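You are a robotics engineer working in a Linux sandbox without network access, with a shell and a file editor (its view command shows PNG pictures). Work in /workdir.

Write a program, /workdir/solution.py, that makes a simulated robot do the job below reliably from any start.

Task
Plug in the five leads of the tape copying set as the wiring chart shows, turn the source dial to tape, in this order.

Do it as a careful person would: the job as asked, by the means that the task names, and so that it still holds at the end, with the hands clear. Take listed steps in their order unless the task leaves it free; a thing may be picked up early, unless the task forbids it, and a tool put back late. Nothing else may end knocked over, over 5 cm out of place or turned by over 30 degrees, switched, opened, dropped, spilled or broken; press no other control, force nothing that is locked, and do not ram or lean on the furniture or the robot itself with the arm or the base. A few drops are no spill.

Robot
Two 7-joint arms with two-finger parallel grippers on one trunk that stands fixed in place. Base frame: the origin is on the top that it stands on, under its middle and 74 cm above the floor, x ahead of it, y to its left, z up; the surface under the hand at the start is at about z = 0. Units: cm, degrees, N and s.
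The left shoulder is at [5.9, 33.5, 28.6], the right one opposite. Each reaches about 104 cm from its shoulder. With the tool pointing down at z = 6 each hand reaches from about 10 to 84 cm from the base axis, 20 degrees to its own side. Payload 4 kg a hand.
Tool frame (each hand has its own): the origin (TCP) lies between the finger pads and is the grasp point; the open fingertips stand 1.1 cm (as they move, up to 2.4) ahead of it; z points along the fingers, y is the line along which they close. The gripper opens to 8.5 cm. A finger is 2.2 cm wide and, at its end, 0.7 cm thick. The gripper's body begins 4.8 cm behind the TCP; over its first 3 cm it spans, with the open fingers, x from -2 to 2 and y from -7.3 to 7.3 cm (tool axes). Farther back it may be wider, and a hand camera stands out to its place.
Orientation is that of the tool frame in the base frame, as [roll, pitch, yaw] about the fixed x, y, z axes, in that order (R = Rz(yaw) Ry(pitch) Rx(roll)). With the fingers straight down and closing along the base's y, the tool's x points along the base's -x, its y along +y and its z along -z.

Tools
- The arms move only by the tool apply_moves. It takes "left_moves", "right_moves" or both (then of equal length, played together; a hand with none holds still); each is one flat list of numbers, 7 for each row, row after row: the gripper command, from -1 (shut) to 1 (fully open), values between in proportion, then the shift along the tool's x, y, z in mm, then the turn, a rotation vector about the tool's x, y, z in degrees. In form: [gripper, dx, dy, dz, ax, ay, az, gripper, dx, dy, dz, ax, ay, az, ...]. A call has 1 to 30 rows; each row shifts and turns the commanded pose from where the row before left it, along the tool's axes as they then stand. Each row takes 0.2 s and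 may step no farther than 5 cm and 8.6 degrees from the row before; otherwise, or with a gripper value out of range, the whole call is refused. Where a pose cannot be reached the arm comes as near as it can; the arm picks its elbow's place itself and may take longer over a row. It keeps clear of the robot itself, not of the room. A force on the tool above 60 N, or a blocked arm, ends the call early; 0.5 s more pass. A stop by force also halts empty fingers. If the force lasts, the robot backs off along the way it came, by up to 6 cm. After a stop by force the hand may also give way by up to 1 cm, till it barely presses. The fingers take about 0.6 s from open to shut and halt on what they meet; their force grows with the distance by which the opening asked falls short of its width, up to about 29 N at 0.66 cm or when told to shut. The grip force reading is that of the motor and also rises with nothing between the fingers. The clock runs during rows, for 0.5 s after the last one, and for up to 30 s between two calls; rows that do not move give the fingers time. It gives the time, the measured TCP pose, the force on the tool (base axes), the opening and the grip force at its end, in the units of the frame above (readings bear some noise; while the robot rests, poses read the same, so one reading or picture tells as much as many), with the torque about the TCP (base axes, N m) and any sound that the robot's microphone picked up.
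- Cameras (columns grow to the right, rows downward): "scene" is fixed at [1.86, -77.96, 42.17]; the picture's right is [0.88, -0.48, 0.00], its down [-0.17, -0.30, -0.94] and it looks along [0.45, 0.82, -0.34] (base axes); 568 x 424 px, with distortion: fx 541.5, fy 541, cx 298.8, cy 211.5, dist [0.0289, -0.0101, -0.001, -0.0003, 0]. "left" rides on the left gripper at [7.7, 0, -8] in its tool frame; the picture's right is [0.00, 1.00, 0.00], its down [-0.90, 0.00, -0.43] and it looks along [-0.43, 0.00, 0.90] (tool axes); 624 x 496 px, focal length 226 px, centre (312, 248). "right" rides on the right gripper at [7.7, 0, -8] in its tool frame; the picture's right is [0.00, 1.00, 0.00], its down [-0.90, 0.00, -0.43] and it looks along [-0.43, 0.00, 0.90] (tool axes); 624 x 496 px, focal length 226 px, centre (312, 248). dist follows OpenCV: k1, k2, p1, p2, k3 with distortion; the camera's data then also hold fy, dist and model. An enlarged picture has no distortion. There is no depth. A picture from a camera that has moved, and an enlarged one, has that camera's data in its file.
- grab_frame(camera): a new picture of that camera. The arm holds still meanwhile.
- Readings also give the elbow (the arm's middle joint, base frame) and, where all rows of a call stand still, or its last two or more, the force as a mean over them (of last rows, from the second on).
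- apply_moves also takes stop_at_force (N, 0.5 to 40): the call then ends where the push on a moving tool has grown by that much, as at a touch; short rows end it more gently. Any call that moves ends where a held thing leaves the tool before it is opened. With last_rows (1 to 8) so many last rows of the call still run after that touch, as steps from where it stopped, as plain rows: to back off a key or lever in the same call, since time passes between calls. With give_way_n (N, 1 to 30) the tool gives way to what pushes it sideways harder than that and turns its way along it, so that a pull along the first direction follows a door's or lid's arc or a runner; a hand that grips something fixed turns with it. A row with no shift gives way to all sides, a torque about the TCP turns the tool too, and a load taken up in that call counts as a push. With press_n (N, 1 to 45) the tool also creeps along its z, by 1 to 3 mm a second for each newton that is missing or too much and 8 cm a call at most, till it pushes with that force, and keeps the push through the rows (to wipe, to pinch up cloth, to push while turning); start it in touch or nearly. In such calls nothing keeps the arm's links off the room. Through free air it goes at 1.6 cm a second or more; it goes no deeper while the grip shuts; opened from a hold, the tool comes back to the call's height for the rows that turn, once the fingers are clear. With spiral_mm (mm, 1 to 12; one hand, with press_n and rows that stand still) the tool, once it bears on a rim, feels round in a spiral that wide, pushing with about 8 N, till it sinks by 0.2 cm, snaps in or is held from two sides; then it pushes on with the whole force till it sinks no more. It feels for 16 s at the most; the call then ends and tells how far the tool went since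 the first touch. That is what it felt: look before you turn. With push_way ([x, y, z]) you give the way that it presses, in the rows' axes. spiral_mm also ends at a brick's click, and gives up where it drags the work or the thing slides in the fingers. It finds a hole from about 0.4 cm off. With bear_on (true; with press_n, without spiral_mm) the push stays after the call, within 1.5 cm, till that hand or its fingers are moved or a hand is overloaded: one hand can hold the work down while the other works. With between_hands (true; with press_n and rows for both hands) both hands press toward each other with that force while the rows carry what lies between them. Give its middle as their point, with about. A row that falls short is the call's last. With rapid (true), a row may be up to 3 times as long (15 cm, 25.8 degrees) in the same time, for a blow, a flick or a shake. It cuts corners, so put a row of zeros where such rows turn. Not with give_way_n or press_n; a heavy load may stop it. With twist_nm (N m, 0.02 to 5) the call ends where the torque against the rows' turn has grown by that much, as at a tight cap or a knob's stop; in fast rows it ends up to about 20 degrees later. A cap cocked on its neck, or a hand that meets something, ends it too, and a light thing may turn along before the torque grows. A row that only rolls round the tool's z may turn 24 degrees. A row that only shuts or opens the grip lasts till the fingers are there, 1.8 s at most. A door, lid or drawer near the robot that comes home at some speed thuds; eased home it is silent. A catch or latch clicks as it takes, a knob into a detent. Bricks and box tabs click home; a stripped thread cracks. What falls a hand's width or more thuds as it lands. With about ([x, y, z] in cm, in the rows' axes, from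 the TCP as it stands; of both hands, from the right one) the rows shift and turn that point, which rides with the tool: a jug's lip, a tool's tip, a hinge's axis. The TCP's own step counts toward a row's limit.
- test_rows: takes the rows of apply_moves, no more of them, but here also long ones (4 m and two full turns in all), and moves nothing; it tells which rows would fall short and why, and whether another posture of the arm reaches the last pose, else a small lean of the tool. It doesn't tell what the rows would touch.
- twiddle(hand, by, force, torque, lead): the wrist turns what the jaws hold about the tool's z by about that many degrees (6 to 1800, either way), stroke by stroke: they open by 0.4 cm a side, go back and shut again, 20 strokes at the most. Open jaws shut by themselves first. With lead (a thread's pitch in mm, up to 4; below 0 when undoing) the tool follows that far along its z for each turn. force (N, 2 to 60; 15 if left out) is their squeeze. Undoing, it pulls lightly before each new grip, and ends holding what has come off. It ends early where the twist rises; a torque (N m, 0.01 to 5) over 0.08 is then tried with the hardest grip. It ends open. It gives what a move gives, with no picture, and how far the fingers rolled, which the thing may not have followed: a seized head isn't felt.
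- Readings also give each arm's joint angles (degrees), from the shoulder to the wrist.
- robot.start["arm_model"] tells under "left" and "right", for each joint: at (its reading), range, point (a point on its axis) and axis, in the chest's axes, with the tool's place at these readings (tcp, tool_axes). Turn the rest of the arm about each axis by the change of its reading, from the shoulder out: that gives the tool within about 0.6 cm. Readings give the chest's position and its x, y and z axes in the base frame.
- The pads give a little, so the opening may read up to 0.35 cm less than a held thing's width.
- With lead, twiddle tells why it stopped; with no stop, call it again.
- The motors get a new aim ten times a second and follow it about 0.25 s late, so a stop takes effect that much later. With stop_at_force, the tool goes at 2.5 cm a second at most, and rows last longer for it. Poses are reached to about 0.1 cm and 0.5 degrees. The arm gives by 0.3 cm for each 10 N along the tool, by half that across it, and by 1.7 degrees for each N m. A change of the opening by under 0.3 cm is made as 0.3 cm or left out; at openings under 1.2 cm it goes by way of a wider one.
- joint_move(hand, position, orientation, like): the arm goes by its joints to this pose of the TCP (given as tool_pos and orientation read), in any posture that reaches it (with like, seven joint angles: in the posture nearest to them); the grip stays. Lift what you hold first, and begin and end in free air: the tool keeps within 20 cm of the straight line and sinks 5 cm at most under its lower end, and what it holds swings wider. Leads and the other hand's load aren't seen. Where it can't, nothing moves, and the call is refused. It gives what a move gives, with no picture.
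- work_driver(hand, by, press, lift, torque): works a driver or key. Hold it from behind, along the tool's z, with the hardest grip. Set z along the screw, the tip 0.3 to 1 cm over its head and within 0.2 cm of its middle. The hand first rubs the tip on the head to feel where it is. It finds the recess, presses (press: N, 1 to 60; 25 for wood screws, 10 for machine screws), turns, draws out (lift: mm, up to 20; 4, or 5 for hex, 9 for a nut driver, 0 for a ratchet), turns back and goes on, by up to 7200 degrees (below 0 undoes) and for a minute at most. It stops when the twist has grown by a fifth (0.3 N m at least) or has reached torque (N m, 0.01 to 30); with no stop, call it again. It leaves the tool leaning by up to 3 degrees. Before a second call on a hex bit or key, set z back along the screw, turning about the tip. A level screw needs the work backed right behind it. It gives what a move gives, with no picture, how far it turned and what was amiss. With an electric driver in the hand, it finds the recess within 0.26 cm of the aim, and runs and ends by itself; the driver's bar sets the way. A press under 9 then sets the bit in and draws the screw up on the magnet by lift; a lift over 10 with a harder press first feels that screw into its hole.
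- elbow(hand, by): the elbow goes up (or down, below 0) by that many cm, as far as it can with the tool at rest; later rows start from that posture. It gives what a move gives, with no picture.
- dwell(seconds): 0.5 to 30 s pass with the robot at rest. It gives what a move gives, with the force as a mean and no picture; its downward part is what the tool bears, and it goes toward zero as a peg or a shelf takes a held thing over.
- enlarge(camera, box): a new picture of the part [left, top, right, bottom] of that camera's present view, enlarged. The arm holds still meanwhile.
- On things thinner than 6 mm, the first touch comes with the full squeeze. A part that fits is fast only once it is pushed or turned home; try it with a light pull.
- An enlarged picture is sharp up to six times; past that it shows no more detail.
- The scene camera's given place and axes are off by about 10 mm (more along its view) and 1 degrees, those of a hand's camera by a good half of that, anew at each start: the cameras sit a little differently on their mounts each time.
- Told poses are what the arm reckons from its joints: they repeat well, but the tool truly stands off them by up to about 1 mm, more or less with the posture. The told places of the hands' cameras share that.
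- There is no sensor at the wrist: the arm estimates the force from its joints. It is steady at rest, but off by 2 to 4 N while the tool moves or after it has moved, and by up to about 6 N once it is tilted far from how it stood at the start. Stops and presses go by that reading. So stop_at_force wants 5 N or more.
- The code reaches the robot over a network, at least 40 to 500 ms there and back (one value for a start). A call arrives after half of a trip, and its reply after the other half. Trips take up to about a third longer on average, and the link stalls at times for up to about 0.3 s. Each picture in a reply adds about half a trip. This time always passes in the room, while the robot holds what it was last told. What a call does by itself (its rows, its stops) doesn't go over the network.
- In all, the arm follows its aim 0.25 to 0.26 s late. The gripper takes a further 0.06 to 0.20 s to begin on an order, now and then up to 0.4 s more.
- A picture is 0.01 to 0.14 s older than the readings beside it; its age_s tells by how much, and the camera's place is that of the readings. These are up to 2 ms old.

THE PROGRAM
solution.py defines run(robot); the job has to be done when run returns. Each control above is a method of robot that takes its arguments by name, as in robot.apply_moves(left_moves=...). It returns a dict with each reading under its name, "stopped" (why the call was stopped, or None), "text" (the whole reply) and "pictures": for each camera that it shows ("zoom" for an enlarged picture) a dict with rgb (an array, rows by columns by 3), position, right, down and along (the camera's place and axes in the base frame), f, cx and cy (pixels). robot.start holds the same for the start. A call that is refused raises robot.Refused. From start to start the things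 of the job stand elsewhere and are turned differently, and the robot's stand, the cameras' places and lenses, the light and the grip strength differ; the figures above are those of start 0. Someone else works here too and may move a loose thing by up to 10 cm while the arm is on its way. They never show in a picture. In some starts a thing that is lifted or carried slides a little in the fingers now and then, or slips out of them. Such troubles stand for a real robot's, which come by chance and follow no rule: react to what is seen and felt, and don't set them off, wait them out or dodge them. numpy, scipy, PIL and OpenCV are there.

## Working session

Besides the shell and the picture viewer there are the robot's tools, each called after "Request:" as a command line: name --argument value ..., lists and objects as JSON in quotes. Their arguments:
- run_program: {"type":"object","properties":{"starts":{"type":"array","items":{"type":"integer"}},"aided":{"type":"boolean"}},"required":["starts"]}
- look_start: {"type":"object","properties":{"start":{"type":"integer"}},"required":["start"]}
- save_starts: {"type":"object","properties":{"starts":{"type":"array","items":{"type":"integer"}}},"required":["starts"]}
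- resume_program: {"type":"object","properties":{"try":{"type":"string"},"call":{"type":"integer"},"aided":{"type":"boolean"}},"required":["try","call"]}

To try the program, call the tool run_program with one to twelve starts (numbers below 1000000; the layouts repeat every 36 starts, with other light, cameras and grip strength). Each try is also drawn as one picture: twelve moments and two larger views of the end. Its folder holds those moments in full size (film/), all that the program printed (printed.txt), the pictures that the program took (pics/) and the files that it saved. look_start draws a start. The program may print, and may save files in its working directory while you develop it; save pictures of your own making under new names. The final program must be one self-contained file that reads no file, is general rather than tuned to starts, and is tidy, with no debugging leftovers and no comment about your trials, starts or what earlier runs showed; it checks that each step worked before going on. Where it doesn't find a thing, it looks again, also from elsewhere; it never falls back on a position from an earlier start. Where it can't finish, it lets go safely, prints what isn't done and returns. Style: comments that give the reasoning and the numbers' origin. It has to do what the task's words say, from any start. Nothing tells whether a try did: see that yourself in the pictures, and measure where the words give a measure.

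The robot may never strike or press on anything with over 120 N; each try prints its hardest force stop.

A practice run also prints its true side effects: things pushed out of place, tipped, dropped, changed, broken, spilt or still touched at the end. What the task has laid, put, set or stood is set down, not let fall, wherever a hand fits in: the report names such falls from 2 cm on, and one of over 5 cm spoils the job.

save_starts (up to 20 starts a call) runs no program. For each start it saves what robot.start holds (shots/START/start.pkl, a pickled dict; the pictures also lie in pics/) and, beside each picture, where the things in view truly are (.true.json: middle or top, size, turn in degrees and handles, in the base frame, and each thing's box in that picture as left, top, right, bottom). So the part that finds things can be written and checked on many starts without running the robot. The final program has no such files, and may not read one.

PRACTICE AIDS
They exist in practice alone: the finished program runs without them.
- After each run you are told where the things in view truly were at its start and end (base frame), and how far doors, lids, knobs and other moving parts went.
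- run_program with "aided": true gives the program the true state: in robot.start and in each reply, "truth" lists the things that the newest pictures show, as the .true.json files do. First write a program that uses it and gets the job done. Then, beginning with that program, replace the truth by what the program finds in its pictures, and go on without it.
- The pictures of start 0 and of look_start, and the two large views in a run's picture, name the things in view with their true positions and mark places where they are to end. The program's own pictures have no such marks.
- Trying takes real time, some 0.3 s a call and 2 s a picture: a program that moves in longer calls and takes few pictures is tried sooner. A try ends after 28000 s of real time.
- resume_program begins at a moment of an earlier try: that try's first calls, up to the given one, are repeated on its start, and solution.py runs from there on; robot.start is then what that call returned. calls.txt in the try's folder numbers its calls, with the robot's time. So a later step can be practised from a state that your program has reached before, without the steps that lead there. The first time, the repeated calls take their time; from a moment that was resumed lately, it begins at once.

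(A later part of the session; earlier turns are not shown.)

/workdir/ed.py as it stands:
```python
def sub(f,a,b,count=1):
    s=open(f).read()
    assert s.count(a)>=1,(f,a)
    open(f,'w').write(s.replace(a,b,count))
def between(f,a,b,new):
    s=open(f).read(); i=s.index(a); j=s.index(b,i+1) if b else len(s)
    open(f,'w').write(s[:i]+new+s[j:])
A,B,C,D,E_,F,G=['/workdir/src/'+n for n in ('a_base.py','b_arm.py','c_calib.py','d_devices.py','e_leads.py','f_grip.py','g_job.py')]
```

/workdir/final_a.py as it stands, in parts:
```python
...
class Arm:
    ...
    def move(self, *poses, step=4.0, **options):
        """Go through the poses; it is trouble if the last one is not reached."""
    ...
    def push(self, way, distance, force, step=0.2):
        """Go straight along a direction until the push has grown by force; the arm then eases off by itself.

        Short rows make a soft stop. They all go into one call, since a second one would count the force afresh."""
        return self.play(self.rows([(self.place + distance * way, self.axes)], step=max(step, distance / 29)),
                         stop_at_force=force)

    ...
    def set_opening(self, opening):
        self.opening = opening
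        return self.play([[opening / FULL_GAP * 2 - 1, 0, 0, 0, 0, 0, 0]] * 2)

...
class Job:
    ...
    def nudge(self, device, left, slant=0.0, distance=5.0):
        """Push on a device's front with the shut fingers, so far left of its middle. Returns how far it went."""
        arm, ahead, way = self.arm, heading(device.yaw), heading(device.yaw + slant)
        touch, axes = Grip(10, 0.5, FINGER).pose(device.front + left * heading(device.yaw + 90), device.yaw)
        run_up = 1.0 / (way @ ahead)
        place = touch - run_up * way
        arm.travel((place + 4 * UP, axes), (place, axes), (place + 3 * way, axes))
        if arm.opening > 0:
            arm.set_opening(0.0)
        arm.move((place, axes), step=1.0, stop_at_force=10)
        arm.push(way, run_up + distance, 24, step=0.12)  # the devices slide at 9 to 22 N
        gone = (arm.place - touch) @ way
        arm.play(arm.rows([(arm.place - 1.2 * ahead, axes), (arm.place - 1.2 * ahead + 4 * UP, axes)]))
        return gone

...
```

```bash
cd /workdir && python3 - <<'EOF'
from ed import *
sub(G,"Push on a device's front with the shut fingers, so far","Push on a device's front with the fingertips, so far")
sub(G,'''        if arm.opening > 0:
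            arm.set_opening(0.0)
        arm.move((place, axes), step=1.0, stop_at_force=10)
        arm.push(way,''','''        opening = 0.0 if left else 0.7  # in the middle is a socket; shut, the fingers are narrow enough to catch in it
        if arm.opening != opening:
            arm.set_opening(opening)
        arm.move((place, axes), step=1.0, stop_at_force=10)
        arm.push(way,''')
EOF
python3 mkfinal.py && python3 -m py_compile solution.py && cp solution.py final_b.py && diff final_a.py final_b.py
```

```text
same code as src_031: False | lines 1485 | longest 128
1070c1070
<         """Push on a device's front with the shut fingers, so far left of its middle. Returns how far it went."""
---
>         """Push on a device's front with the fingertips, so far left of its middle. Returns how far it went."""
1076,1077c1076,1078
<         if arm.opening > 0:
<             arm.set_opening(0.0)
---
>         opening = 0.0 if left else 0.7  # in the middle is a socket; shut, the fingers are narrow enough to catch in it
>         if arm.opening != opening:
>             arm.set_opening(opening)
```

Request:
run_program --starts '[201129,9]'

```text
start 201129: the program ran to its end; ended at 1268 s after 738 calls; force stops 0; side effects: none; picture: runs/034_start201129/film.png
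truly, at the start (base frame, cm): red lead middle [20.4, 24.3, 0.3]; red plug middle [32.1, 28.0, 0.6], turned -88.0 degrees; red plug middle [32.4, 21.6, 0.6], turned -88.0 degrees; yellow lead middle [18.7, 1.9, 0.3]; yellow plug middle [28.1, 9.6, 0.6], turned -66.0 degrees; yellow plug middle [30.7, 3.7, 0.6], turned -66.0 degrees; green lead middle [25.7, -6.4, 0.3]; green plug middle [36.5, -0.6, 0.6], turned -77.0 degrees; green plug middle [38.0, -6.8, 0.6], turned -77.0 degrees; white lead middle [23.1, -20.9, 0.3]; white plug middle [33.7, -14.6, 0.6], turned -74.0 degrees; white plug middle [35.4, -20.7, 0.6], turned -74.0 degrees; blue lead middle [23.2, -34.0, 0.3]; blue plug middle [33.5, -27.7, 0.5], turned -74.0 degrees; blue plug middle [35.3, -33.8, 0.5], turned -74.0 degrees; source dial middle [50.6, -12.5, 8.1], turned to 0.0 degrees (shut 0.0, open 120.0)
truly, at the end (base frame, cm): red lead middle [34.2, -2.1, 1.9]; red plug middle [45.6, 4.3, 3.6], turned -90.0 degrees; red plug middle [45.9, -8.2, 3.6], turned -91.0 degrees; yellow lead middle [34.4, 24.4, 1.6]; yellow plug middle [45.7, 29.7, 3.6], turned -88.0 degrees; yellow plug middle [45.7, 20.1, 3.6], turned -91.0 degrees; green lead middle [34.9, -29.0, 1.8]; green plug middle [45.7, -19.8, 3.6], turned -90.0 degrees; green plug middle [45.9, -38.5, 3.6], turned -90.0 degrees; white lead middle [34.3, 1.8, 1.8]; white plug middle [45.8, 8.1, 3.6], turned -90.0 degrees; white plug middle [45.9, -4.6, 3.6], turned -91.0 degrees; blue lead middle [34.3, -22.0, 1.8]; blue plug middle [45.5, -15.9, 3.6], turned -89.0 degrees; blue plug middle [45.6, -28.4, 3.6], turned -92.0 degrees; source dial middle [52.9, -12.3, 8.1], turned to 120.0 degrees (shut 0.0, open 120.0)
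truly, parts that move: source dial turns from 0 (shut) to 120 (open) degrees: 0 at the start, 0 to 120 on the way, 120 at the end
All five leads are plugged in and the dial is at TAPE.

start 9: the program ran to its end; ended at 2144 s after 1219 calls; force stops 1, the hardest at 174 N; side effects: sp pack tipped; picture: runs/034_start9/film.png
truly, at the start (base frame, cm): red lead middle [26.0, 27.7, 0.3]; red plug middle [37.8, 31.1, 0.6], turned -89.0 degrees; red plug middle [37.9, 24.7, 0.6], turned -89.0 degrees; yellow lead middle [26.8, 17.5, 0.3]; yellow plug middle [38.8, 18.2, 0.6], turned -102.0 degrees; yellow plug middle [37.5, 12.0, 0.6], turned -102.0 degrees; green lead middle [27.7, 3.9, 0.3]; green plug middle [39.8, 6.1, 0.6], turned -94.0 degrees; green plug middle [39.3, -0.3, 0.6], turned -94.0 degrees; white lead middle [27.9, -13.2, 0.3]; white plug middle [39.6, -9.5, 0.6], turned -87.0 degrees; white plug middle [39.9, -15.9, 0.6], turned -87.0 degrees; blue lead middle [20.5, -15.8, 0.4]; blue plug middle [32.5, -14.0, 0.5], turned -97.0 degrees; blue plug middle [31.6, -20.4, 0.5], turned -97.0 degrees; source dial middle [51.0, -7.0, 8.1], turned to 0.0 degrees (shut 0.0, open 120.0)
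truly, at the end (base frame, cm): red lead middle [33.5, -1.5, 1.8]; red plug middle [44.6, 3.5, 3.6], turned -86.0 degrees; red plug middle [45.8, -5.2, 3.6], turned -90.0 degrees; yellow lead middle [34.6, 31.2, 1.5]; yellow plug middle [45.7, 42.7, 3.5], turned -89.0 degrees; yellow plug middle [43.1, 19.3, 3.6], turned -87.0 degrees; green lead middle [35.0, -26.6, 1.7]; green plug middle [45.8, -16.9, 3.6], turned -89.0 degrees; green plug middle [45.9, -36.9, 3.6], turned -91.0 degrees; white lead middle [33.6, 6.1, 1.8]; white plug middle [43.6, 15.3, 3.6], turned -87.0 degrees; white plug middle [45.8, -1.6, 3.6], turned -90.0 degrees; blue lead middle [34.4, -17.7, 1.4]; blue plug middle [45.6, -12.9, 3.6], turned -90.0 degrees; blue plug middle [45.6, -23.3, 3.6], turned -92.0 degrees; source dial middle [52.9, -9.2, 8.1], turned to 0.0 degrees (shut 0.0, open 120.0)
truly, parts that move: source dial turns from 0 (shut) to 120 (open) degrees: 0 at the start, 0 to 0 on the way, 0 at the end
Not done: the white lead is not home in PLAY L of the cassette player; the yellow lead is not home in 9V IN of the cassette player; the source dial is not at TAPE.
```

View /workdir/runs/034_start9/film.png

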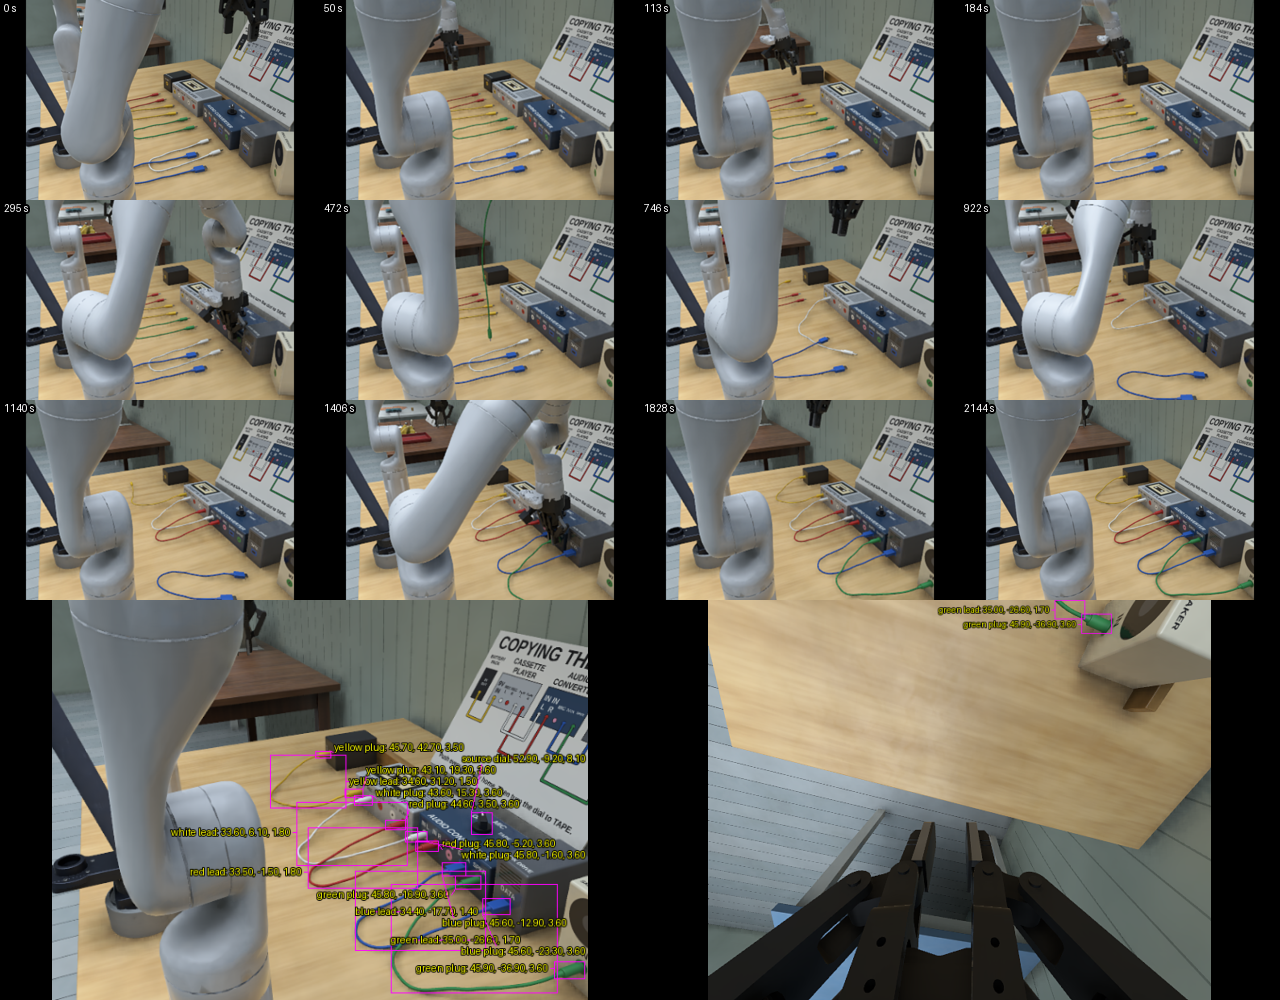

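```bash
cd /workdir; sed -n 36,135p runs/034_start9/calls.txt | awk '{printf "%s:%s:%s ", $1,$2,substr($4,1,4)}'; echo; ls runs/034_start9/pics | grep png | head -60 | tr '\n' ' '; grep -E "nudged|socket" runs/028_start9/notes.txt | head -12 | cut -c1-120
```

```text
36:55.6:enla 37:56.0:enla 38:56.4:test 39:58.2:appl 40:58.4:enla 41:58.8:test 42:61.7:appl 43:63.5:appl 44:65.8:appl 45:70.3:appl 46:71.6:appl 47:71.9:test 48:74.8:appl 49:77.2:appl 50:82.5:appl 51:83.9:appl 52:84.1:test 53:87.0:appl 54:89.4:appl 55:94.8:appl 56:96.1:appl 57:97.8:appl 58:98.1:test 59:99.7:appl 60:99.9:enla 61:100.4:enla 62:100.8:test 63:102.5:appl 64:102.8:enla 65:103.2:test 66:105.9:appl 67:106.2:enla 68:106.5:test 69:107.7:appl 70:108.0:enla 71:108.3:test 72:110.1:appl 73:110.3:enla 74:110.7:test 75:112.8:appl 76:113.1:enla 77:113.5:test 78:115.4:appl 79:115.6:enla 80:116.0:test 81:117.8:appl 82:118.0:enla 83:118.5:test 84:121.0:appl 85:121.3:enla 86:121.7:enla 87:122.0:test 88:123.8:appl 89:124.0:enla 90:124.5:test 91:128.0:appl 92:129.7:appl 93:132.0:appl 94:138.8:appl 95:139.9:appl 96:141.8:appl 97:142.1:test 98:143.4:appl 99:143.7:enla 100:144.1:enla 101:144.5:test 102:146.3:appl 103:146.6:enla 104:146.9:test 105:150.4:appl 106:152.2:appl 107:154.5:appl 108:160.5:appl 109:161.6:appl 110:163.4:appl 111:163.6:test 112:165.0:appl 113:165.2:enla 114:165.6:enla 115:166.0:test 116:167.7:appl 117:168.0:enla 118:168.4:test 119:171.9:appl 120:173.8:appl 121:176.1:appl 122:181.3:appl 123:182.4:appl 124:184.2:appl 125:184.4:test 126:185.8:appl 127:186.0:enla 128:186.4:enla 129:186.8:test 130:188.5:appl 131:188.8:enla 132:189.2:test 133:192.5:appl 134:194.5:appl 135:196.8:appl 
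000_left.png 000_right.png 000_scene.png 009_left.png 012_left.png 014_left.png 016_left.png 019_left.png 021_left.png 024_left.png 026_left.png 030_zoom.png 033_zoom.png 038_zoom.png 041_zoom.png 044_zoom.png 046_zoom.png 049_zoom.png 075_zoom.png 077_zoom.png 080_zoom.png 084_zoom.png 087_zoom.png 090_zoom.png 094_zoom.png 097_zoom.png 1000_zoom.png 1001_zoom.png 1007_zoom.png 100_zoom.png 1010_zoom.png 1013_zoom.png 1029_zoom.png 1030_zoom.png 1034_zoom.png 1035_zoom.png 1038_zoom.png 1041_zoom.png 1044_zoom.png 104_zoom.png 1059_zoom.png 105_zoom.png 1062_zoom.png 1065_zoom.png 1068_zoom.png 1071_zoom.png 1074_zoom.png 1077_zoom.png 1084_zoom.png 1087_zoom.png 108_zoom.png 1090_zoom.png 1091_zoom.png 1095_zoom.png 1096_zoom.png 1099_zoom.png 1102_zoom.png 1105_zoom.png 1117_zoom.png 1118_zoom.png 40 socket cassette player REC R [44.36 16.96  3.67] yaw 2.0 pattern 3.0 like 0.89 share 1.00
45 nudged cassette player at 5.9 slant 0 gone 2.1
50 nudged cassette player at -5.9 slant 0 gone 2.5
55 nudged cassette player at 5.9 slant 0 gone 2.9
64 socket cassette player REC R [47.   17.09  3.69] yaw -0.3 pattern 0.0 like 0.87 share 1.00
71 socket battery pack 9V OUT [44.51 34.33  3.71] yaw 6.7 pattern 0.0 like 0.83 share 1.00
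76 nudged battery pack at 0.0 slant 0 gone 2.3
81 nudged battery pack at 2.2 slant 43 gone 1.2
90 socket battery pack 9V OUT [46.97 35.54  3.73] yaw -0.3 pattern -0.3 like 0.85 share 1.00
128 socket audio converter MIC [45.22 -6.28  3.65] yaw -4.9 pattern -4.0 like 0.80 share 1.00
133 nudged audio converter at -5.9 slant 0 gone 2.2
138 nudged audio converter at 5.9 slant 0 gone 1.4
```

```bash
cd /workdir; ls; ls src; ls runs | tail -20; ls runs/034_start9 runs/034_start9/film; cat runs/034_start9/printed.txt
```

```text
__pycache__
brief.sh
dev.py
devs.pkl
e1.py
e2.py
e3.py
ed.py
exp2.py
explib.py
final_a.py
final_b.py
forces.py
head.txt
held.py
mk.sh
mkfinal.py
mkres.py
mont.py
mounts.pkl
pics
runs
shots
solution.py
src
src_028
src_031
start0
t1.py
t10.py
t11.py
t12.py
t13.py
t14.py
t15.py
t16.py
t17.py
t18.py
t19.py
t2.py
t20.py
t21.py
t22.py
t23.py
t24.py
t25.py
t26.py
t27.py
t28.py
t29.py
t3.py
t30.py
t31.py
t32.py
t4.py
t5.py
t6.py
t7.py
t8.py
t9.py
tidy.py
v
vis.py
a_base.py
b_arm.py
c_calib.py
d_devices.py
e_leads.py
f_grip.py
g_job.py
rec.py
x_collect.py
x_dev.py
x_hang.py
x_probe.py
x_push.py
x_reach.py
031_start61
031_start66
031_start67
031_start69
031_start71
032_start172574
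032_start201129
032_start261671
032_start586031
032_start594319
032_start713534
032_start727853
032_start769662
032_start815680
032_start878120
032_start894588
032_start927429
033_start201129
034_start201129
034_start9
runs/034_start9:
calls.txt
film
film.png
pics
printed.txt
solution.py

runs/034_start9/film:
00_0s.png
01_50s.png
02_113s.png
03_184s.png
04_295s.png
05_472s.png
06_746s.png
07_922s.png
08_1140s.png
09_1406s.png
10_1828s.png
11_2144s.png
Not done: the white lead is not home in PLAY L of the cassette player; the yellow lead is not home in 9V IN of the cassette player; the source dial is not at TAPE.
```

```bash
cd /workdir; cat solution.py | sed -n 1,520p
```

```text
"""Plug in the five leads of the tape copying set as its wiring chart shows, then turn the source dial to TAPE.

All looking is done with the hand cameras. Lengths are in cm, angles in degrees and forces in N, in the base frame.
The sizes and colours of the set's parts are built in; where they stand and lie is found anew each time.

1. Each hand camera is calibrated on the devices' print, since its told pose is off by more than a socket forgives.
2. The devices are found by their coloured sockets and eased back against the batten, which bears the plugs' push.
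3. Each plug is found by its colour, taken from the table, felt into its socket and pushed till it is heard to snap
   home. A lead that lies where the loop of an earlier one will hang is laid aside first. Then every seat is looked at.
4. The dial's pointer is read, the dial is turned, and the pointer is read again.

A step that does not come out as planned raises Trouble; the hand then lets go and the step begins with a new look.
"""
import collections
import contextlib
import dataclasses
import itertools
from dataclasses import dataclass

import cv2
import numpy as np
from scipy.optimize import least_squares
from scipy.spatial.transform import Rotation

UP = np.array([0.0, 0.0, 1.0])


class Trouble(Exception):
    """A step did not come out as planned."""


class Unreachable(Trouble):
    """An arm cannot get where it is wanted; nothing has been touched."""


def heading(yaw):
    """The level unit vector that points yaw degrees left of straight ahead."""
    return np.array([np.cos(np.radians(yaw)), np.sin(np.radians(yaw)), 0.0])


def wrapped(angle):
    """The same angle between -180 and 180."""
    return (angle + 180.0) % 360.0 - 180.0


def turned(degrees):
    """The rotation matrix of a rotation vector."""
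    return Rotation.from_rotvec(degrees, degrees=True).as_matrix()


def tool_axes(yaw, tilt=0.0, roll=0.0):
    """The tool with its fingers down, leaning forward by tilt, its camera behind it as seen along yaw."""
    return turned([0, 0, yaw]) @ turned([roll, 0, 0]) @ turned([0, -tilt, 0]) @ np.diag([-1.0, 1.0, -1.0])


def yaw_and_tilt(axes):
    """The inverse of tool_axes, for a tool without roll."""
    yaw = np.degrees(np.arctan2(-axes[0, 1], axes[1, 1]))
    return yaw, np.degrees(np.arctan2(axes[:, 2] @ heading(yaw), -axes[2, 2]))


class View:
    """A picture with the pose of its camera, corrected by mount (shift in cm and turn in degrees, camera axes)."""

    def __init__(self, picture, mount):
        self.picture = picture
        self.rgb = np.ascontiguousarray(picture["rgb"], dtype=np.uint8)
        told = Rotation.from_matrix(np.stack([picture[k] for k in ("right", "down", "along")], 1)).as_matrix()
        self.eye = np.asarray(picture["position"], float) + told @ mount[:3]
        self.axes = told @ turned(mount[3:])
        self.f = picture["f"]
        self.centre = np.array([picture["cx"], picture["cy"]]) - 0.5  # OpenCV counts from a pixel's middle

    def project(self, points):
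        local = (np.asarray(points, float) - self.eye) @ self.axes
        return local[..., :2] / np.maximum(local[..., 2:], 1e-3) * self.f + self.centre

    def rays(self, pixels):
        flat = (np.asarray(pixels, float) - self.centre) / self.f
        rays = np.concatenate([flat, np.ones_like(flat[..., :1])], -1) @ self.axes.T
        return rays / np.linalg.norm(rays, axis=-1, keepdims=True)

    def sees(self, points, margin=2):
        pixels = self.project(points)
        return np.all((pixels > margin) & (pixels < np.array(self.rgb.shape[1::-1]) - 1 - margin), axis=-1)

    def sample(self, points, image=None):
        """The picture's values at a two-dimensional array of points."""
        pixels = np.clip(self.project(points), -1e4, 1e4).astype(np.float32)
        image = self.rgb.astype(np.float32) if image is None else image
        return cv2.remap(image, pixels[..., 0], pixels[..., 1], cv2.INTER_LINEAR, borderMode=cv2.BORDER_REPLICATE)


# ---------------------------------------------------------------- the arms

FULL_GAP = 8.52  # the fingers' opening at the gripper command 1
WRIST = 31.0  # from the TCP back to the wrist's joint, from the arm's model
NEAREST, FARTHEST = 25.5, 72.0  # the wrist's distance from the shoulder at the limits of the elbow
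PUSH = 30.5  # the hardest level push that the wrist bears with the tool upright
ABOVE = 19.0  # a TCP height at which the fingers clear the 14 cm of the speaker
HOME = (np.array([34.0, 0.0, 38.0]), tool_axes(0, -10))  # high in free air, over the middle of the leads
CAMERA_AT = np.array([7.7, 0.0, -8.05])  # the hand camera's nominal place and axes in the tool frame
CAMERA_AXES = np.array([[0.0, 1.0, 0.0], [-0.9031, 0.0, -0.4294], [-0.4294, 0.0, 0.9031]]).T
PICTURE = np.array([624.0, 496.0])  # its size and focal length in pixels
FOCAL = 226.3


class Arm:
    """One arm with its gripper and camera. Poses are a TCP position and the tool's axes as columns."""

    def __init__(self, robot, name, readings):
        self.robot, self.name, self.readings = robot, name, readings
        self.side = 1 if name == "left" else -1
        self.shoulder = np.array([6.0, 33.0 * self.side, 28.6])  # on joint 1's axis, from the arm's model
        # The corners of a box round the arm's foot.
        self.pedestal = np.array(list(itertools.product((0.0, 12.5), self.side * np.array([27.0, 40.0]), (0.0, 25.0))))
        self.opening = FULL_GAP
        self.mount = np.zeros(6)  # how the camera really sits; see View
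        self.snapped = False  # set when a plug is heard to go home

    def read(self, what):
        return self.readings[f"{self.name}_{what}"]

    @property
    def place(self):
        return np.array(self.read("tool_pos"), float)

    @property
    def axes(self):
        return Rotation.from_euler("xyz", self.read("orientation"), degrees=True).as_matrix()

    def call(self, control, **arguments):
        try:
            reply = getattr(self.robot, control)(**arguments)
        except self.robot.Refused as refusal:
            raise Trouble(f"{control} was refused: {refusal}") from None
        self.readings.update(reply)
        self.snapped |= "snap" in str(reply.get("heard"))
        return reply

    def rows(self, poses, step=4.0, turn=8.0):
        """Rows along straight lines from the measured pose through the given poses, within a row's 5 cm and 8.6 degrees."""
        place, axes = self.place, self.axes
        rows = []
        for goal, goal_axes in poses:
            shift = np.asarray(goal, float) - place
            spin = Rotation.from_matrix(axes.T @ goal_axes).as_rotvec(degrees=True)
            count = max(1, int(np.ceil(max(np.linalg.norm(shift) / step, np.linalg.norm(spin) / turn))))
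            for _ in range(count):
                rows.append([self.opening / FULL_GAP * 2 - 1, *(axes.T @ shift * 10 / count), *(spin / count)])
                axes = axes @ turned(spin / count)
            place = place + shift
        return rows

    def play(self, rows, **options):
        """Run rows, 30 to a call, until one call is stopped."""
        for first in range(0, len(rows), 30):
            moves = [float(value) for row in rows[first:first + 30] for value in row]
            reply = self.call("apply_moves", **{f"{self.name}_moves": moves}, **options)
            if reply["stopped"]:
                break
        return reply

    def move(self, *poses, step=4.0, **options):
        """Go through the poses; it is trouble if the last one is not reached."""
        reply = self.play(self.rows(poses, step), **options)
        if not reply["stopped"] and np.linalg.norm(self.place - poses[-1][0]) > 0.25:
            reply = self.play(self.rows(poses[-1:], step), **options)  # a load had held the hand off its aim
        miss = np.linalg.norm(self.place - poses[-1][0])
        if reply["stopped"] or miss > 0.6:
            raise Trouble(f"the {self.name} hand ended {miss:.1f} cm off its goal ({reply['stopped'] or 'out of reach'})")

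    def push(self, way, distance, force, step=0.2):
        """Go straight along a direction until the push has grown by force; the arm then eases off by itself.

        Short rows make a soft stop. They all go into one call, since a second one would count the force afresh."""
        return self.play(self.rows([(self.place + distance * way, self.axes)], step=max(step, distance / 29)),
                         stop_at_force=force)

    def shift(self, by):
        """Move the aim by one short step, whatever load there is on the hand."""
        return self.play(self.rows([(self.place + by, self.axes)]))

    def drive(self, way, distance):
        """Push a started plug on, by distance at the most, till it snaps home; then take the load off.

        The arm gives unevenly, so a plain push also loads the plug sideways, which jams it. Each step therefore
        yields to the side load, by about two thirds of the arm's own give, but does not follow a device that turns.
        A plug that still sticks is rocked to each side with about 4 N, which is what the force reading may be off."""
        start, ordered, across = self.place, np.zeros(3), np.cross(UP, way)
        most = PUSH / max(-self.axes[2, 2], 0.7)
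        for rock in [0 * UP] * 12 + [0.25 * side for side in (UP, -UP, across, -across) for _ in range(3)]:
            force = np.array(self.read("contact_force"))
            push = -force @ way
            gone = (self.place - start) @ way
            if self.snapped or gone > distance:
                break
            step = np.clip((most - push) * 0.05, -0.1, 0.3) * way + (force + push * way) * (0.04, 0.04, 0.03) \
                + 0.6 * (start + gone * way + rock - self.place)
            ordered += step
            stopped = self.shift(step)["stopped"]
            if stopped:
                return
        self.shift(self.place - start - ordered - 0.1 * way)

    def set_opening(self, opening):
        self.opening = opening
        return self.play([[opening / FULL_GAP * 2 - 1, 0, 0, 0, 0, 0, 0]] * 2)

    def stretch(self, place, axes):
        """The wrist's distance from the shoulder, the angle by which it lies inward, and about where joint 7 is.

        With the elbow up, joint 7 reads about 165 when arm and tool both point ahead, and takes up what they differ by."""
        reach = np.asarray(place) - WRIST * axes[:, 2] - self.shoulder
        inward = np.degrees(np.arctan2(-self.side * reach[1], reach[0]))
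        return np.linalg.norm(reach), inward, wrapped(120.0 - inward - self.side * yaw_and_tilt(axes)[0]) + 45.0

    def ease(self, *poses):
        """How far the worst of these poses is from the arm's limits, in cm; 5 degrees of joint 7 count as one.

        Joint 7 stops at 175 degrees either way, and swinging the elbow shifts that span by about 40."""
        stretches = [self.stretch(*pose) for pose in poses]
        return min(min(reach - NEAREST, FARTHEST - reach, (210.0 - roll) / 5, (roll + 130.0) / 5)
                   for reach, _, roll in stretches)

    def can(self, *poses):
        """Whether the arm really gets through these poses from where it is."""
        rows = self.rows(poses, step=30.0, turn=60.0)
        try:
            reply = self.robot.test_rows(**{f"{self.name}_moves": [float(value) for row in rows for value in row]})
        except self.robot.Refused:
            return False
        return "every row is in reach" in reply["text"]

    def reachable(self, place, axes):
        """The pose, lifted where the wrist would come too near the shoulder and drawn in where it is too far."""
        place = np.array(place, float)
        while self.stretch(place, axes)[0] < NEAREST + 2:
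            place[2] += 1.0
        while self.stretch(place, axes)[0] > FARTHEST - 1:
            place -= heading(-self.side * self.stretch(place, axes)[1])
        return place, axes

    def way_to(self, place, axes):
        """Poses up, across above the devices and down, turning the way round that joint 7 allows."""
        ends = []
        for at, tool in ((self.place, self.axes), (np.asarray(place, float), axes)):
            _, inward, roll = self.stretch(at, tool)
            ends.append(np.r_[at[:2], max(at[2], ABOVE), self.side * (165.0 - inward - roll), yaw_and_tilt(tool)[1]])
        poses = []
        for *at, yaw, tilt in np.linspace(*ends, 2 + int(max(abs(ends[1] - ends[0]) / (12, 12, 12, 40, 40)))):
            poses.append(self.reachable(at, tool_axes(yaw, tilt)))
        return [*poses, (np.asarray(place, float), axes)]

    def jump(self, place, axes):
        """Go by the joints to a pose high in free air, into the posture with the elbow up and outward."""
        _, inward, roll = self.stretch(place, axes)
        like = [inward - 30, 30, -45, 100, 25, 60, min(roll, 160)]
        reply = self.call("joint_move", hand=self.name, position=[float(v) for v in place], like=[float(v) for v in like],
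                          orientation=Rotation.from_matrix(axes).as_euler("xyz", degrees=True).tolist())
        if reply["stopped"]:
            raise Trouble(reply["stopped"])

    def withdraw(self):
        """Go up and back from the devices, to where a move by the joints has room to swing."""
        x, y, z = self.place
        up = self.reachable((x, y, max(z, ABOVE)), self.axes)
        self.play(self.rows([up, self.reachable((min(x, 34), y, max(z, 30)), self.axes)]))

    def travel(self, pose, *onward):
        """Go by way of free air to a pose, in a posture from which the onward poses can be reached too."""
        # Near its own shoulder the arm may drift into leaning backward, which runs joint 1 into its stop later on.
        if self.read("joint angles")[1] < -10 or not self.can(*self.way_to(*pose), *onward):
            self.withdraw()
            self.jump(*HOME)
            if not self.can(*self.way_to(*pose), *onward):
                raise Unreachable(f"the {self.name} arm does not reach all the way from {np.round(pose[0])}")
        self.move(*self.way_to(*pose))

    def park(self):
        """Stand out to the own side, where the other arm can work the whole row."""
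        self.withdraw()
        self.jump([32, 60 * self.side, 28], tool_axes(75 * self.side))

    def camera_pose(self, place, axes):
        """Where the camera is, and its axes, with the tool in this pose."""
        told = axes @ CAMERA_AXES
        return place + axes @ CAMERA_AT + told @ self.mount[:3], told @ turned(self.mount[3:])

    def tool_seen(self, view):
        """The tool's pose by a picture's camera data, which are steadier than the tool's own readings."""
        axes = view.axes @ turned(self.mount[3:]).T @ CAMERA_AXES.T
        return view.eye - self.camera_pose(np.zeros(3), axes)[0], axes

    def look(self, at=None, zoom=1.0):
        """A picture, or an enlarged part of it about a point."""
        if at is None:
            return View(self.robot.grab_frame(camera=self.name)["pictures"][self.name], self.mount)
        eye, axes = self.camera_pose(self.place, self.axes)
        local = (np.asarray(at) - eye) @ axes
        half = PICTURE / 2 / zoom
        middle = np.clip(PICTURE / 2 + FOCAL * local[:2] / max(local[2], 1.0), half, PICTURE - half)
        box = [int(round(v)) for v in (*(middle - half), *(middle + half))]
        return View(self.robot.enlarge(camera=self.name, box=box)["pictures"]["zoom"], self.mount)


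# ---------------------------------------------------------------- how each hand camera really sits

def soft(residuals, scale):
    """Residuals in units of scale, flattened as by a Cauchy loss so that stray ones count little."""
    return np.sign(residuals) * np.sqrt(np.log1p((residuals / scale) ** 2))


def matched_features(views):
    """Rows of (view, other view, pixel, other pixel) for printed details that two views share."""
    sift = cv2.SIFT_create(1200, contrastThreshold=0.03, enable_precise_upscale=True)
    found = [sift.detectAndCompute(cv2.cvtColor(view.rgb, cv2.COLOR_RGB2GRAY), None) for view in views]
    rows = []
    for i, j in itertools.combinations(range(len(views)), 2):
        if min(len(found[i][0]), len(found[j][0])) < 2:
            continue
        pairs = [a for a, b in cv2.BFMatcher().knnMatch(found[i][1], found[j][1], k=2) if a.distance < 0.7 * b.distance]
        for pair in pairs:
            one, other = found[i][0][pair.queryIdx].pt, found[j][0][pair.trainIdx].pt
            a, b = views[i].rays(one), views[j].rays(other)
            depths = np.linalg.lstsq(np.stack([a, -b], 1), views[j].eye - views[i].eye, rcond=None)[0]
            here, there = views[i].eye + a * depths[0], views[j].eye + b * depths[1]
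            # The gripper stays put in the picture, and the rays to a true detail pass within the mount's error.
            if np.hypot(one[0] - other[0], one[1] - other[1]) > 6 and depths.min() > 12 and depths.max() < 70 \
                    and np.linalg.norm(here - there) < 3 and here[2] > -3:
                rows.append((i, j, *one, *other))
    return np.array(rows).reshape(-1, 6)


def fit_mount(views):
    """The camera's offset from its told pose: the one with which the rays to each detail meet. None if unsure."""
    matches = matched_features(views)
    if len(matches) < 150:  # the devices' print and the chart give many hundreds
        return None
    first, second = matches[:, 0].astype(int), matches[:, 1].astype(int)

    def misses(mount):
        fitted = [View(view.picture, mount) for view in views]
        eyes, a, b = np.array([view.eye for view in fitted]), np.zeros((len(first), 3)), np.zeros((len(first), 3))
        for index, view in enumerate(fitted):
            a[first == index] = view.rays(matches[first == index, 2:4])
            b[second == index] = view.rays(matches[second == index, 4:6])
        across_a, across_b = np.cross(eyes[second] - eyes[first], a), np.cross(eyes[second] - eyes[first], b)
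        return FOCAL * (across_a * b).sum(1) / np.sqrt((across_a ** 2 + across_b ** 2).sum(1))

    mount = np.zeros(6)
    for pixels in (3.0, 1.0, 0.4):  # from the told pose's error of a degree down to the features' own
        mount = least_squares(misses, mount, loss="cauchy", f_scale=pixels).x
    return mount if np.median(abs(misses(mount))) < 0.7 else None


# ---------------------------------------------------------------- the devices and their sockets

SOCKET_Z = 3.6  # height of every socket's middle
RING = 0.93  # radius of a round socket's coloured ring
FRAME = (1.22, 0.85)  # half width and half height of a data socket's blue frame


@dataclass(eq=False)
class Device:
    """A box with sockets in its front. Its pose is the middle of the front, at the sockets' height, and its yaw."""
    name: str
    size: tuple  # width, depth, height
    sockets: dict  # label: (cm left of the middle, the log ratio of its red, green and blue to the front's)
    front: np.ndarray = None
    yaw: float = 0.0
    plugged: dict = dataclasses.field(default_factory=dict)  # label: whether the plug in that socket is home

    def socket(self, label):
        return self.front + self.sockets[label][0] * heading(self.yaw + 90)

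    def distance(self, points):
        """How far outside of the box the nearest of the points is; below zero inside."""
        width, depth, height = self.size
        local = (points - self.front) @ turned([0, 0, self.yaw]) - (depth / 2, 0, height / 2 - SOCKET_Z)
        beyond = abs(local) - (depth / 2, width / 2, height / 2)
        return float((np.linalg.norm(beyond.clip(0), axis=1) + beyond.max(1).clip(None, 0)).min())

    def corners(self, bottom=0.0):
        width, depth, height = self.size
        return np.array([self.front + heading(self.yaw) * x + heading(self.yaw + 90) * y + UP * (z - SOCKET_Z)
                         for x in (0, depth) for y in (-width / 2, width / 2) for z in (bottom, height)])


def copying_set():
    """The five devices from left to right; sizes and colours are as measured in calibrated pictures."""
    return {device.name: device for device in (
        Device("battery pack", (7.0, 11.0, 7.0), {"9V OUT": (0.0, (1.0, 0.85, 0.1))}),
        Device("cassette player", (21.0, 11.0, 7.0), {
            "9V IN": (7.9, (0.15, 0.02, -0.6)), "REC L": (3.9, (0.24, 0.25, 0.24)), "REC R": (0.4, (-0.05, -0.75, -0.9)),
            "PLAY L": (-4.1, (0.24, 0.25, 0.24)), "PLAY R": (-7.9, (-0.05, -0.75, -0.9))}),
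        Device("audio converter", (20.0, 11.0, 7.0), {
            "IN L": (7.6, (1.0, 0.95, 0.8)), "IN R": (4.0, (0.68, -0.08, -0.3)), "MIC": (0.2, (0.9, 0.62, 0.6)),
            "DATA": (-3.7, (0.03, 0.18, 0.4)), "SPKR": (-7.6, (0.13, 0.48, 0.0))}),
        Device("disk drive", (6.0, 11.0, 10.0), {"DATA": (0.0, (-0.23, -0.03, 0.3))}),
        Device("small speaker", (9.0, 11.0, 14.0), {"IN": (0.0, (-0.7, -0.37, -0.66))}))}


def outline(label, count=40):
    """Points (left, up) round a socket's ring or frame, with their outward normals."""
    if label != "DATA":
        angles = np.linspace(0, 2 * np.pi, count, endpoint=False)
        normals = np.stack([np.cos(angles), np.sin(angles)], 1)
        return normals * RING, normals
    normals = np.repeat([[0, 1], [0, -1], [1, 0], [-1, 0]], count // 4, axis=0)
    along = np.tile(np.linspace(-0.75, 0.75, count // 4), 4)[:, None] * abs(normals[:, ::-1])
    return (normals + along) * FRAME, normals.astype(float)


def on_front(flat, yaw):
    """(left, up) pairs on a device's front as offsets in space."""
    return flat[..., :1] * heading(yaw + 90) + flat[..., 1:] * UP


def log_colours(view):
    """In logarithms, a step between two colours is the same in any light. The 4 keeps dark noise down."""
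    return np.log(cv2.GaussianBlur(view.rgb.astype(np.float32), (0, 0), 0.7) + 4)


def socket_likeness(views, label, contrast, places, yaw):
    """For a grid of places, how well the step in colour all round a socket's outline shows there, up to 1."""
    contrast = np.array(contrast, np.float32)
    edge, normals = outline(label, 12)
    scores = []
    for view, image in views:
        score = 0
        for point, normal in zip(edge, normals):
            step = view.sample(places + on_front(point - 0.24 * normal, yaw), image) \
                - view.sample(places + on_front(point + 0.24 * normal, yaw), image)
            share = step @ contrast / (contrast @ contrast)
            stray = np.linalg.norm(step - share[..., None] * contrast, axis=-1) / np.linalg.norm(contrast)
            score = score + np.clip(np.minimum(share, 2.5 - share), -0.3, 0.9) / 0.9 - np.minimum(stray, 0.5)
        scores.append(np.where(view.sees(places), score / len(edge), 0))
    # A finger or a cord may hide the socket in some of the views.
    return np.sort(scores, axis=0)[len(views) // 2:].mean(0)


def find_device(views, device, x_range, y_range):
    """The best (likeness, front, yaw) for a device whose front's middle lies in the given ranges."""
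    free = {label: socket for label, socket in device.sockets.items() if label not in device.plugged}
    cell, half = 0.2, max(abs(offset) for offset, _ in free.values())
    margin = np.array([round(half * 0.45 / cell), round(half / cell)]) + 1
    xs = np.arange(x_range[0] - margin[0] * cell, x_range[1] + margin[0] * cell, cell)
    ys = np.arange(y_range[0] - margin[1] * cell, y_range[1] + margin[1] * cell, cell)
    places = np.stack([*np.meshgrid(xs, ys, indexing="ij"), np.full((len(xs), len(ys)), SOCKET_Z)], -1)
    views = [(view, log_colours(view)) for view in views]
    maps = {label: socket_likeness(views, label, contrast, places, device.yaw)
            for label, (_, contrast) in free.items()}
    inner = np.s_[margin[0]:-margin[0], margin[1]:-margin[1]]
    best = (-1.0, None, None)
    for yaw in np.arange(-25.0, 26.0) if len(free) > 3 else [device.yaw]:  # only a long row of sockets shows the yaw
        shifts = {label: np.round(offset * heading(yaw + 90)[:2] / cell).astype(int)
                  for label, (offset, _) in free.items()}
        total = np.mean([np.roll(maps[label], -shift, (0, 1)) for label, shift in shifts.items()], axis=0)[inner]
        at = np.unravel_index(total.argmax(), total.shape)
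        if total[at] > best[0]:
            best = (float(total[at]), places[inner][at], float(yaw))
    return best


def edge_offsets(view, points, normals, span):
    """Where along each normal, within span, the colour inside an outline gives way to the colour outside."""
    steps = np.linspace(-span, span, 41)
    profile = view.sample(points[:, None] + normals[:, None] * steps[:, None])
    contrast = np.median(profile[:, :10], axis=(0, 1)) - np.median(profile[:, -10:], axis=(0, 1))
    level = cv2.GaussianBlur(profile @ contrast / (contrast @ contrast + 1e-6), (0, 0), sigmaX=1.5, sigmaY=0.01)
    fall = -np.gradient(level, axis=1)
    near_peak = abs(np.arange(len(steps)) - fall.argmax(1)[:, None]) < 8
    weight = np.clip(fall - fall.max(1, keepdims=True) / 2, 0, None) * near_peak + 1e-12
    return weight @ steps / weight.sum(1)


def fit_socket(views, label, centre, yaw):
    """Fit a socket's outline to its edges in the views: (centre, yaw, the share of the edge that fits)."""
    edge, normals = outline(label)

    def misses(pose, rays):
        ahead, left = heading(pose[3]), heading(pose[3] + 90)
        terms = []
        for view, ray in zip(views, rays):
            hits = view.eye + ray * (((pose[:3] - view.eye) @ ahead) / (ray @ ahead))[:, None] - pose[:3]
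            flat = np.stack([hits @ left, hits[:, 2]], 1)
            terms.append(((flat - edge) * normals).sum(1) if label == "DATA" else np.linalg.norm(flat, axis=1) - RING)
        return np.concatenate(terms) - pose[4]  # blur makes an outline look a little larger or smaller

    pose = np.array([*centre, yaw, 0.0])
    for span, scale in ((0.45, 0.1), (0.35, 0.04), (0.25, 0.02), (0.2, 0.02)):
        points, outward = pose[:3] + on_front(edge, pose[3]), on_front(normals, pose[3])
        rays = [view.rays(view.project(points + outward * edge_offsets(view, points, outward, span)[:, None]))
                for view in views]
        pose = least_squares(lambda p: np.r_[soft(misses(p, rays), scale), (p[2] - SOCKET_Z) / 0.1, p[4] / 0.03], pose).x
    return pose[:3], float(pose[3]), float(np.mean(abs(misses(pose, rays)) < 0.05))


DIAL_BACK = 5.85  # from the middle of the converter's front to the axis of its dial
DIAL_TOP = 9.2  # height of the bar that bears the pointer
TAPE = -60.0  # where the pointer stands at TAPE, from the converter's own heading; OFF is at 60 and MIC at 0


def read_dial(view, axis):
    """The yaw of the white stripe, 1.3 by 0.25 cm, that runs out from the dial's axis."""
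    flat = np.stack(np.meshgrid(*[np.arange(-2.2, 2.2, 0.04)] * 2, indexing="ij"), -1)
    light = view.sample(axis + flat @ np.eye(3)[:2]).min(-1)
    on_knob = np.linalg.norm(flat, axis=-1) < 1.2
    count, labels = cv2.connectedComponents((light > (np.median(light[on_knob]) + light[on_knob].max()) / 2).astype(np.uint8))
    for stripe in (flat[labels == label] for label in range(1, count)):
        if len(stripe) > 60:
            spreads, ways = np.linalg.eigh(np.cov(stripe.T))
            (width, length), way = np.sqrt(12 * abs(spreads)), ways[:, 1] * np.sign(ways[:, 1] @ stripe.mean(0))
            if width < 0.6 and 0.9 < length < 1.7 and np.linalg.norm(stripe.mean(0) - 0.75 * way) < 0.6:
                return np.degrees(np.arctan2(way[1], way[0]))
    raise Trouble("the dial's pointer could not be made out")


# ---------------------------------------------------------------- the leads on the table
```

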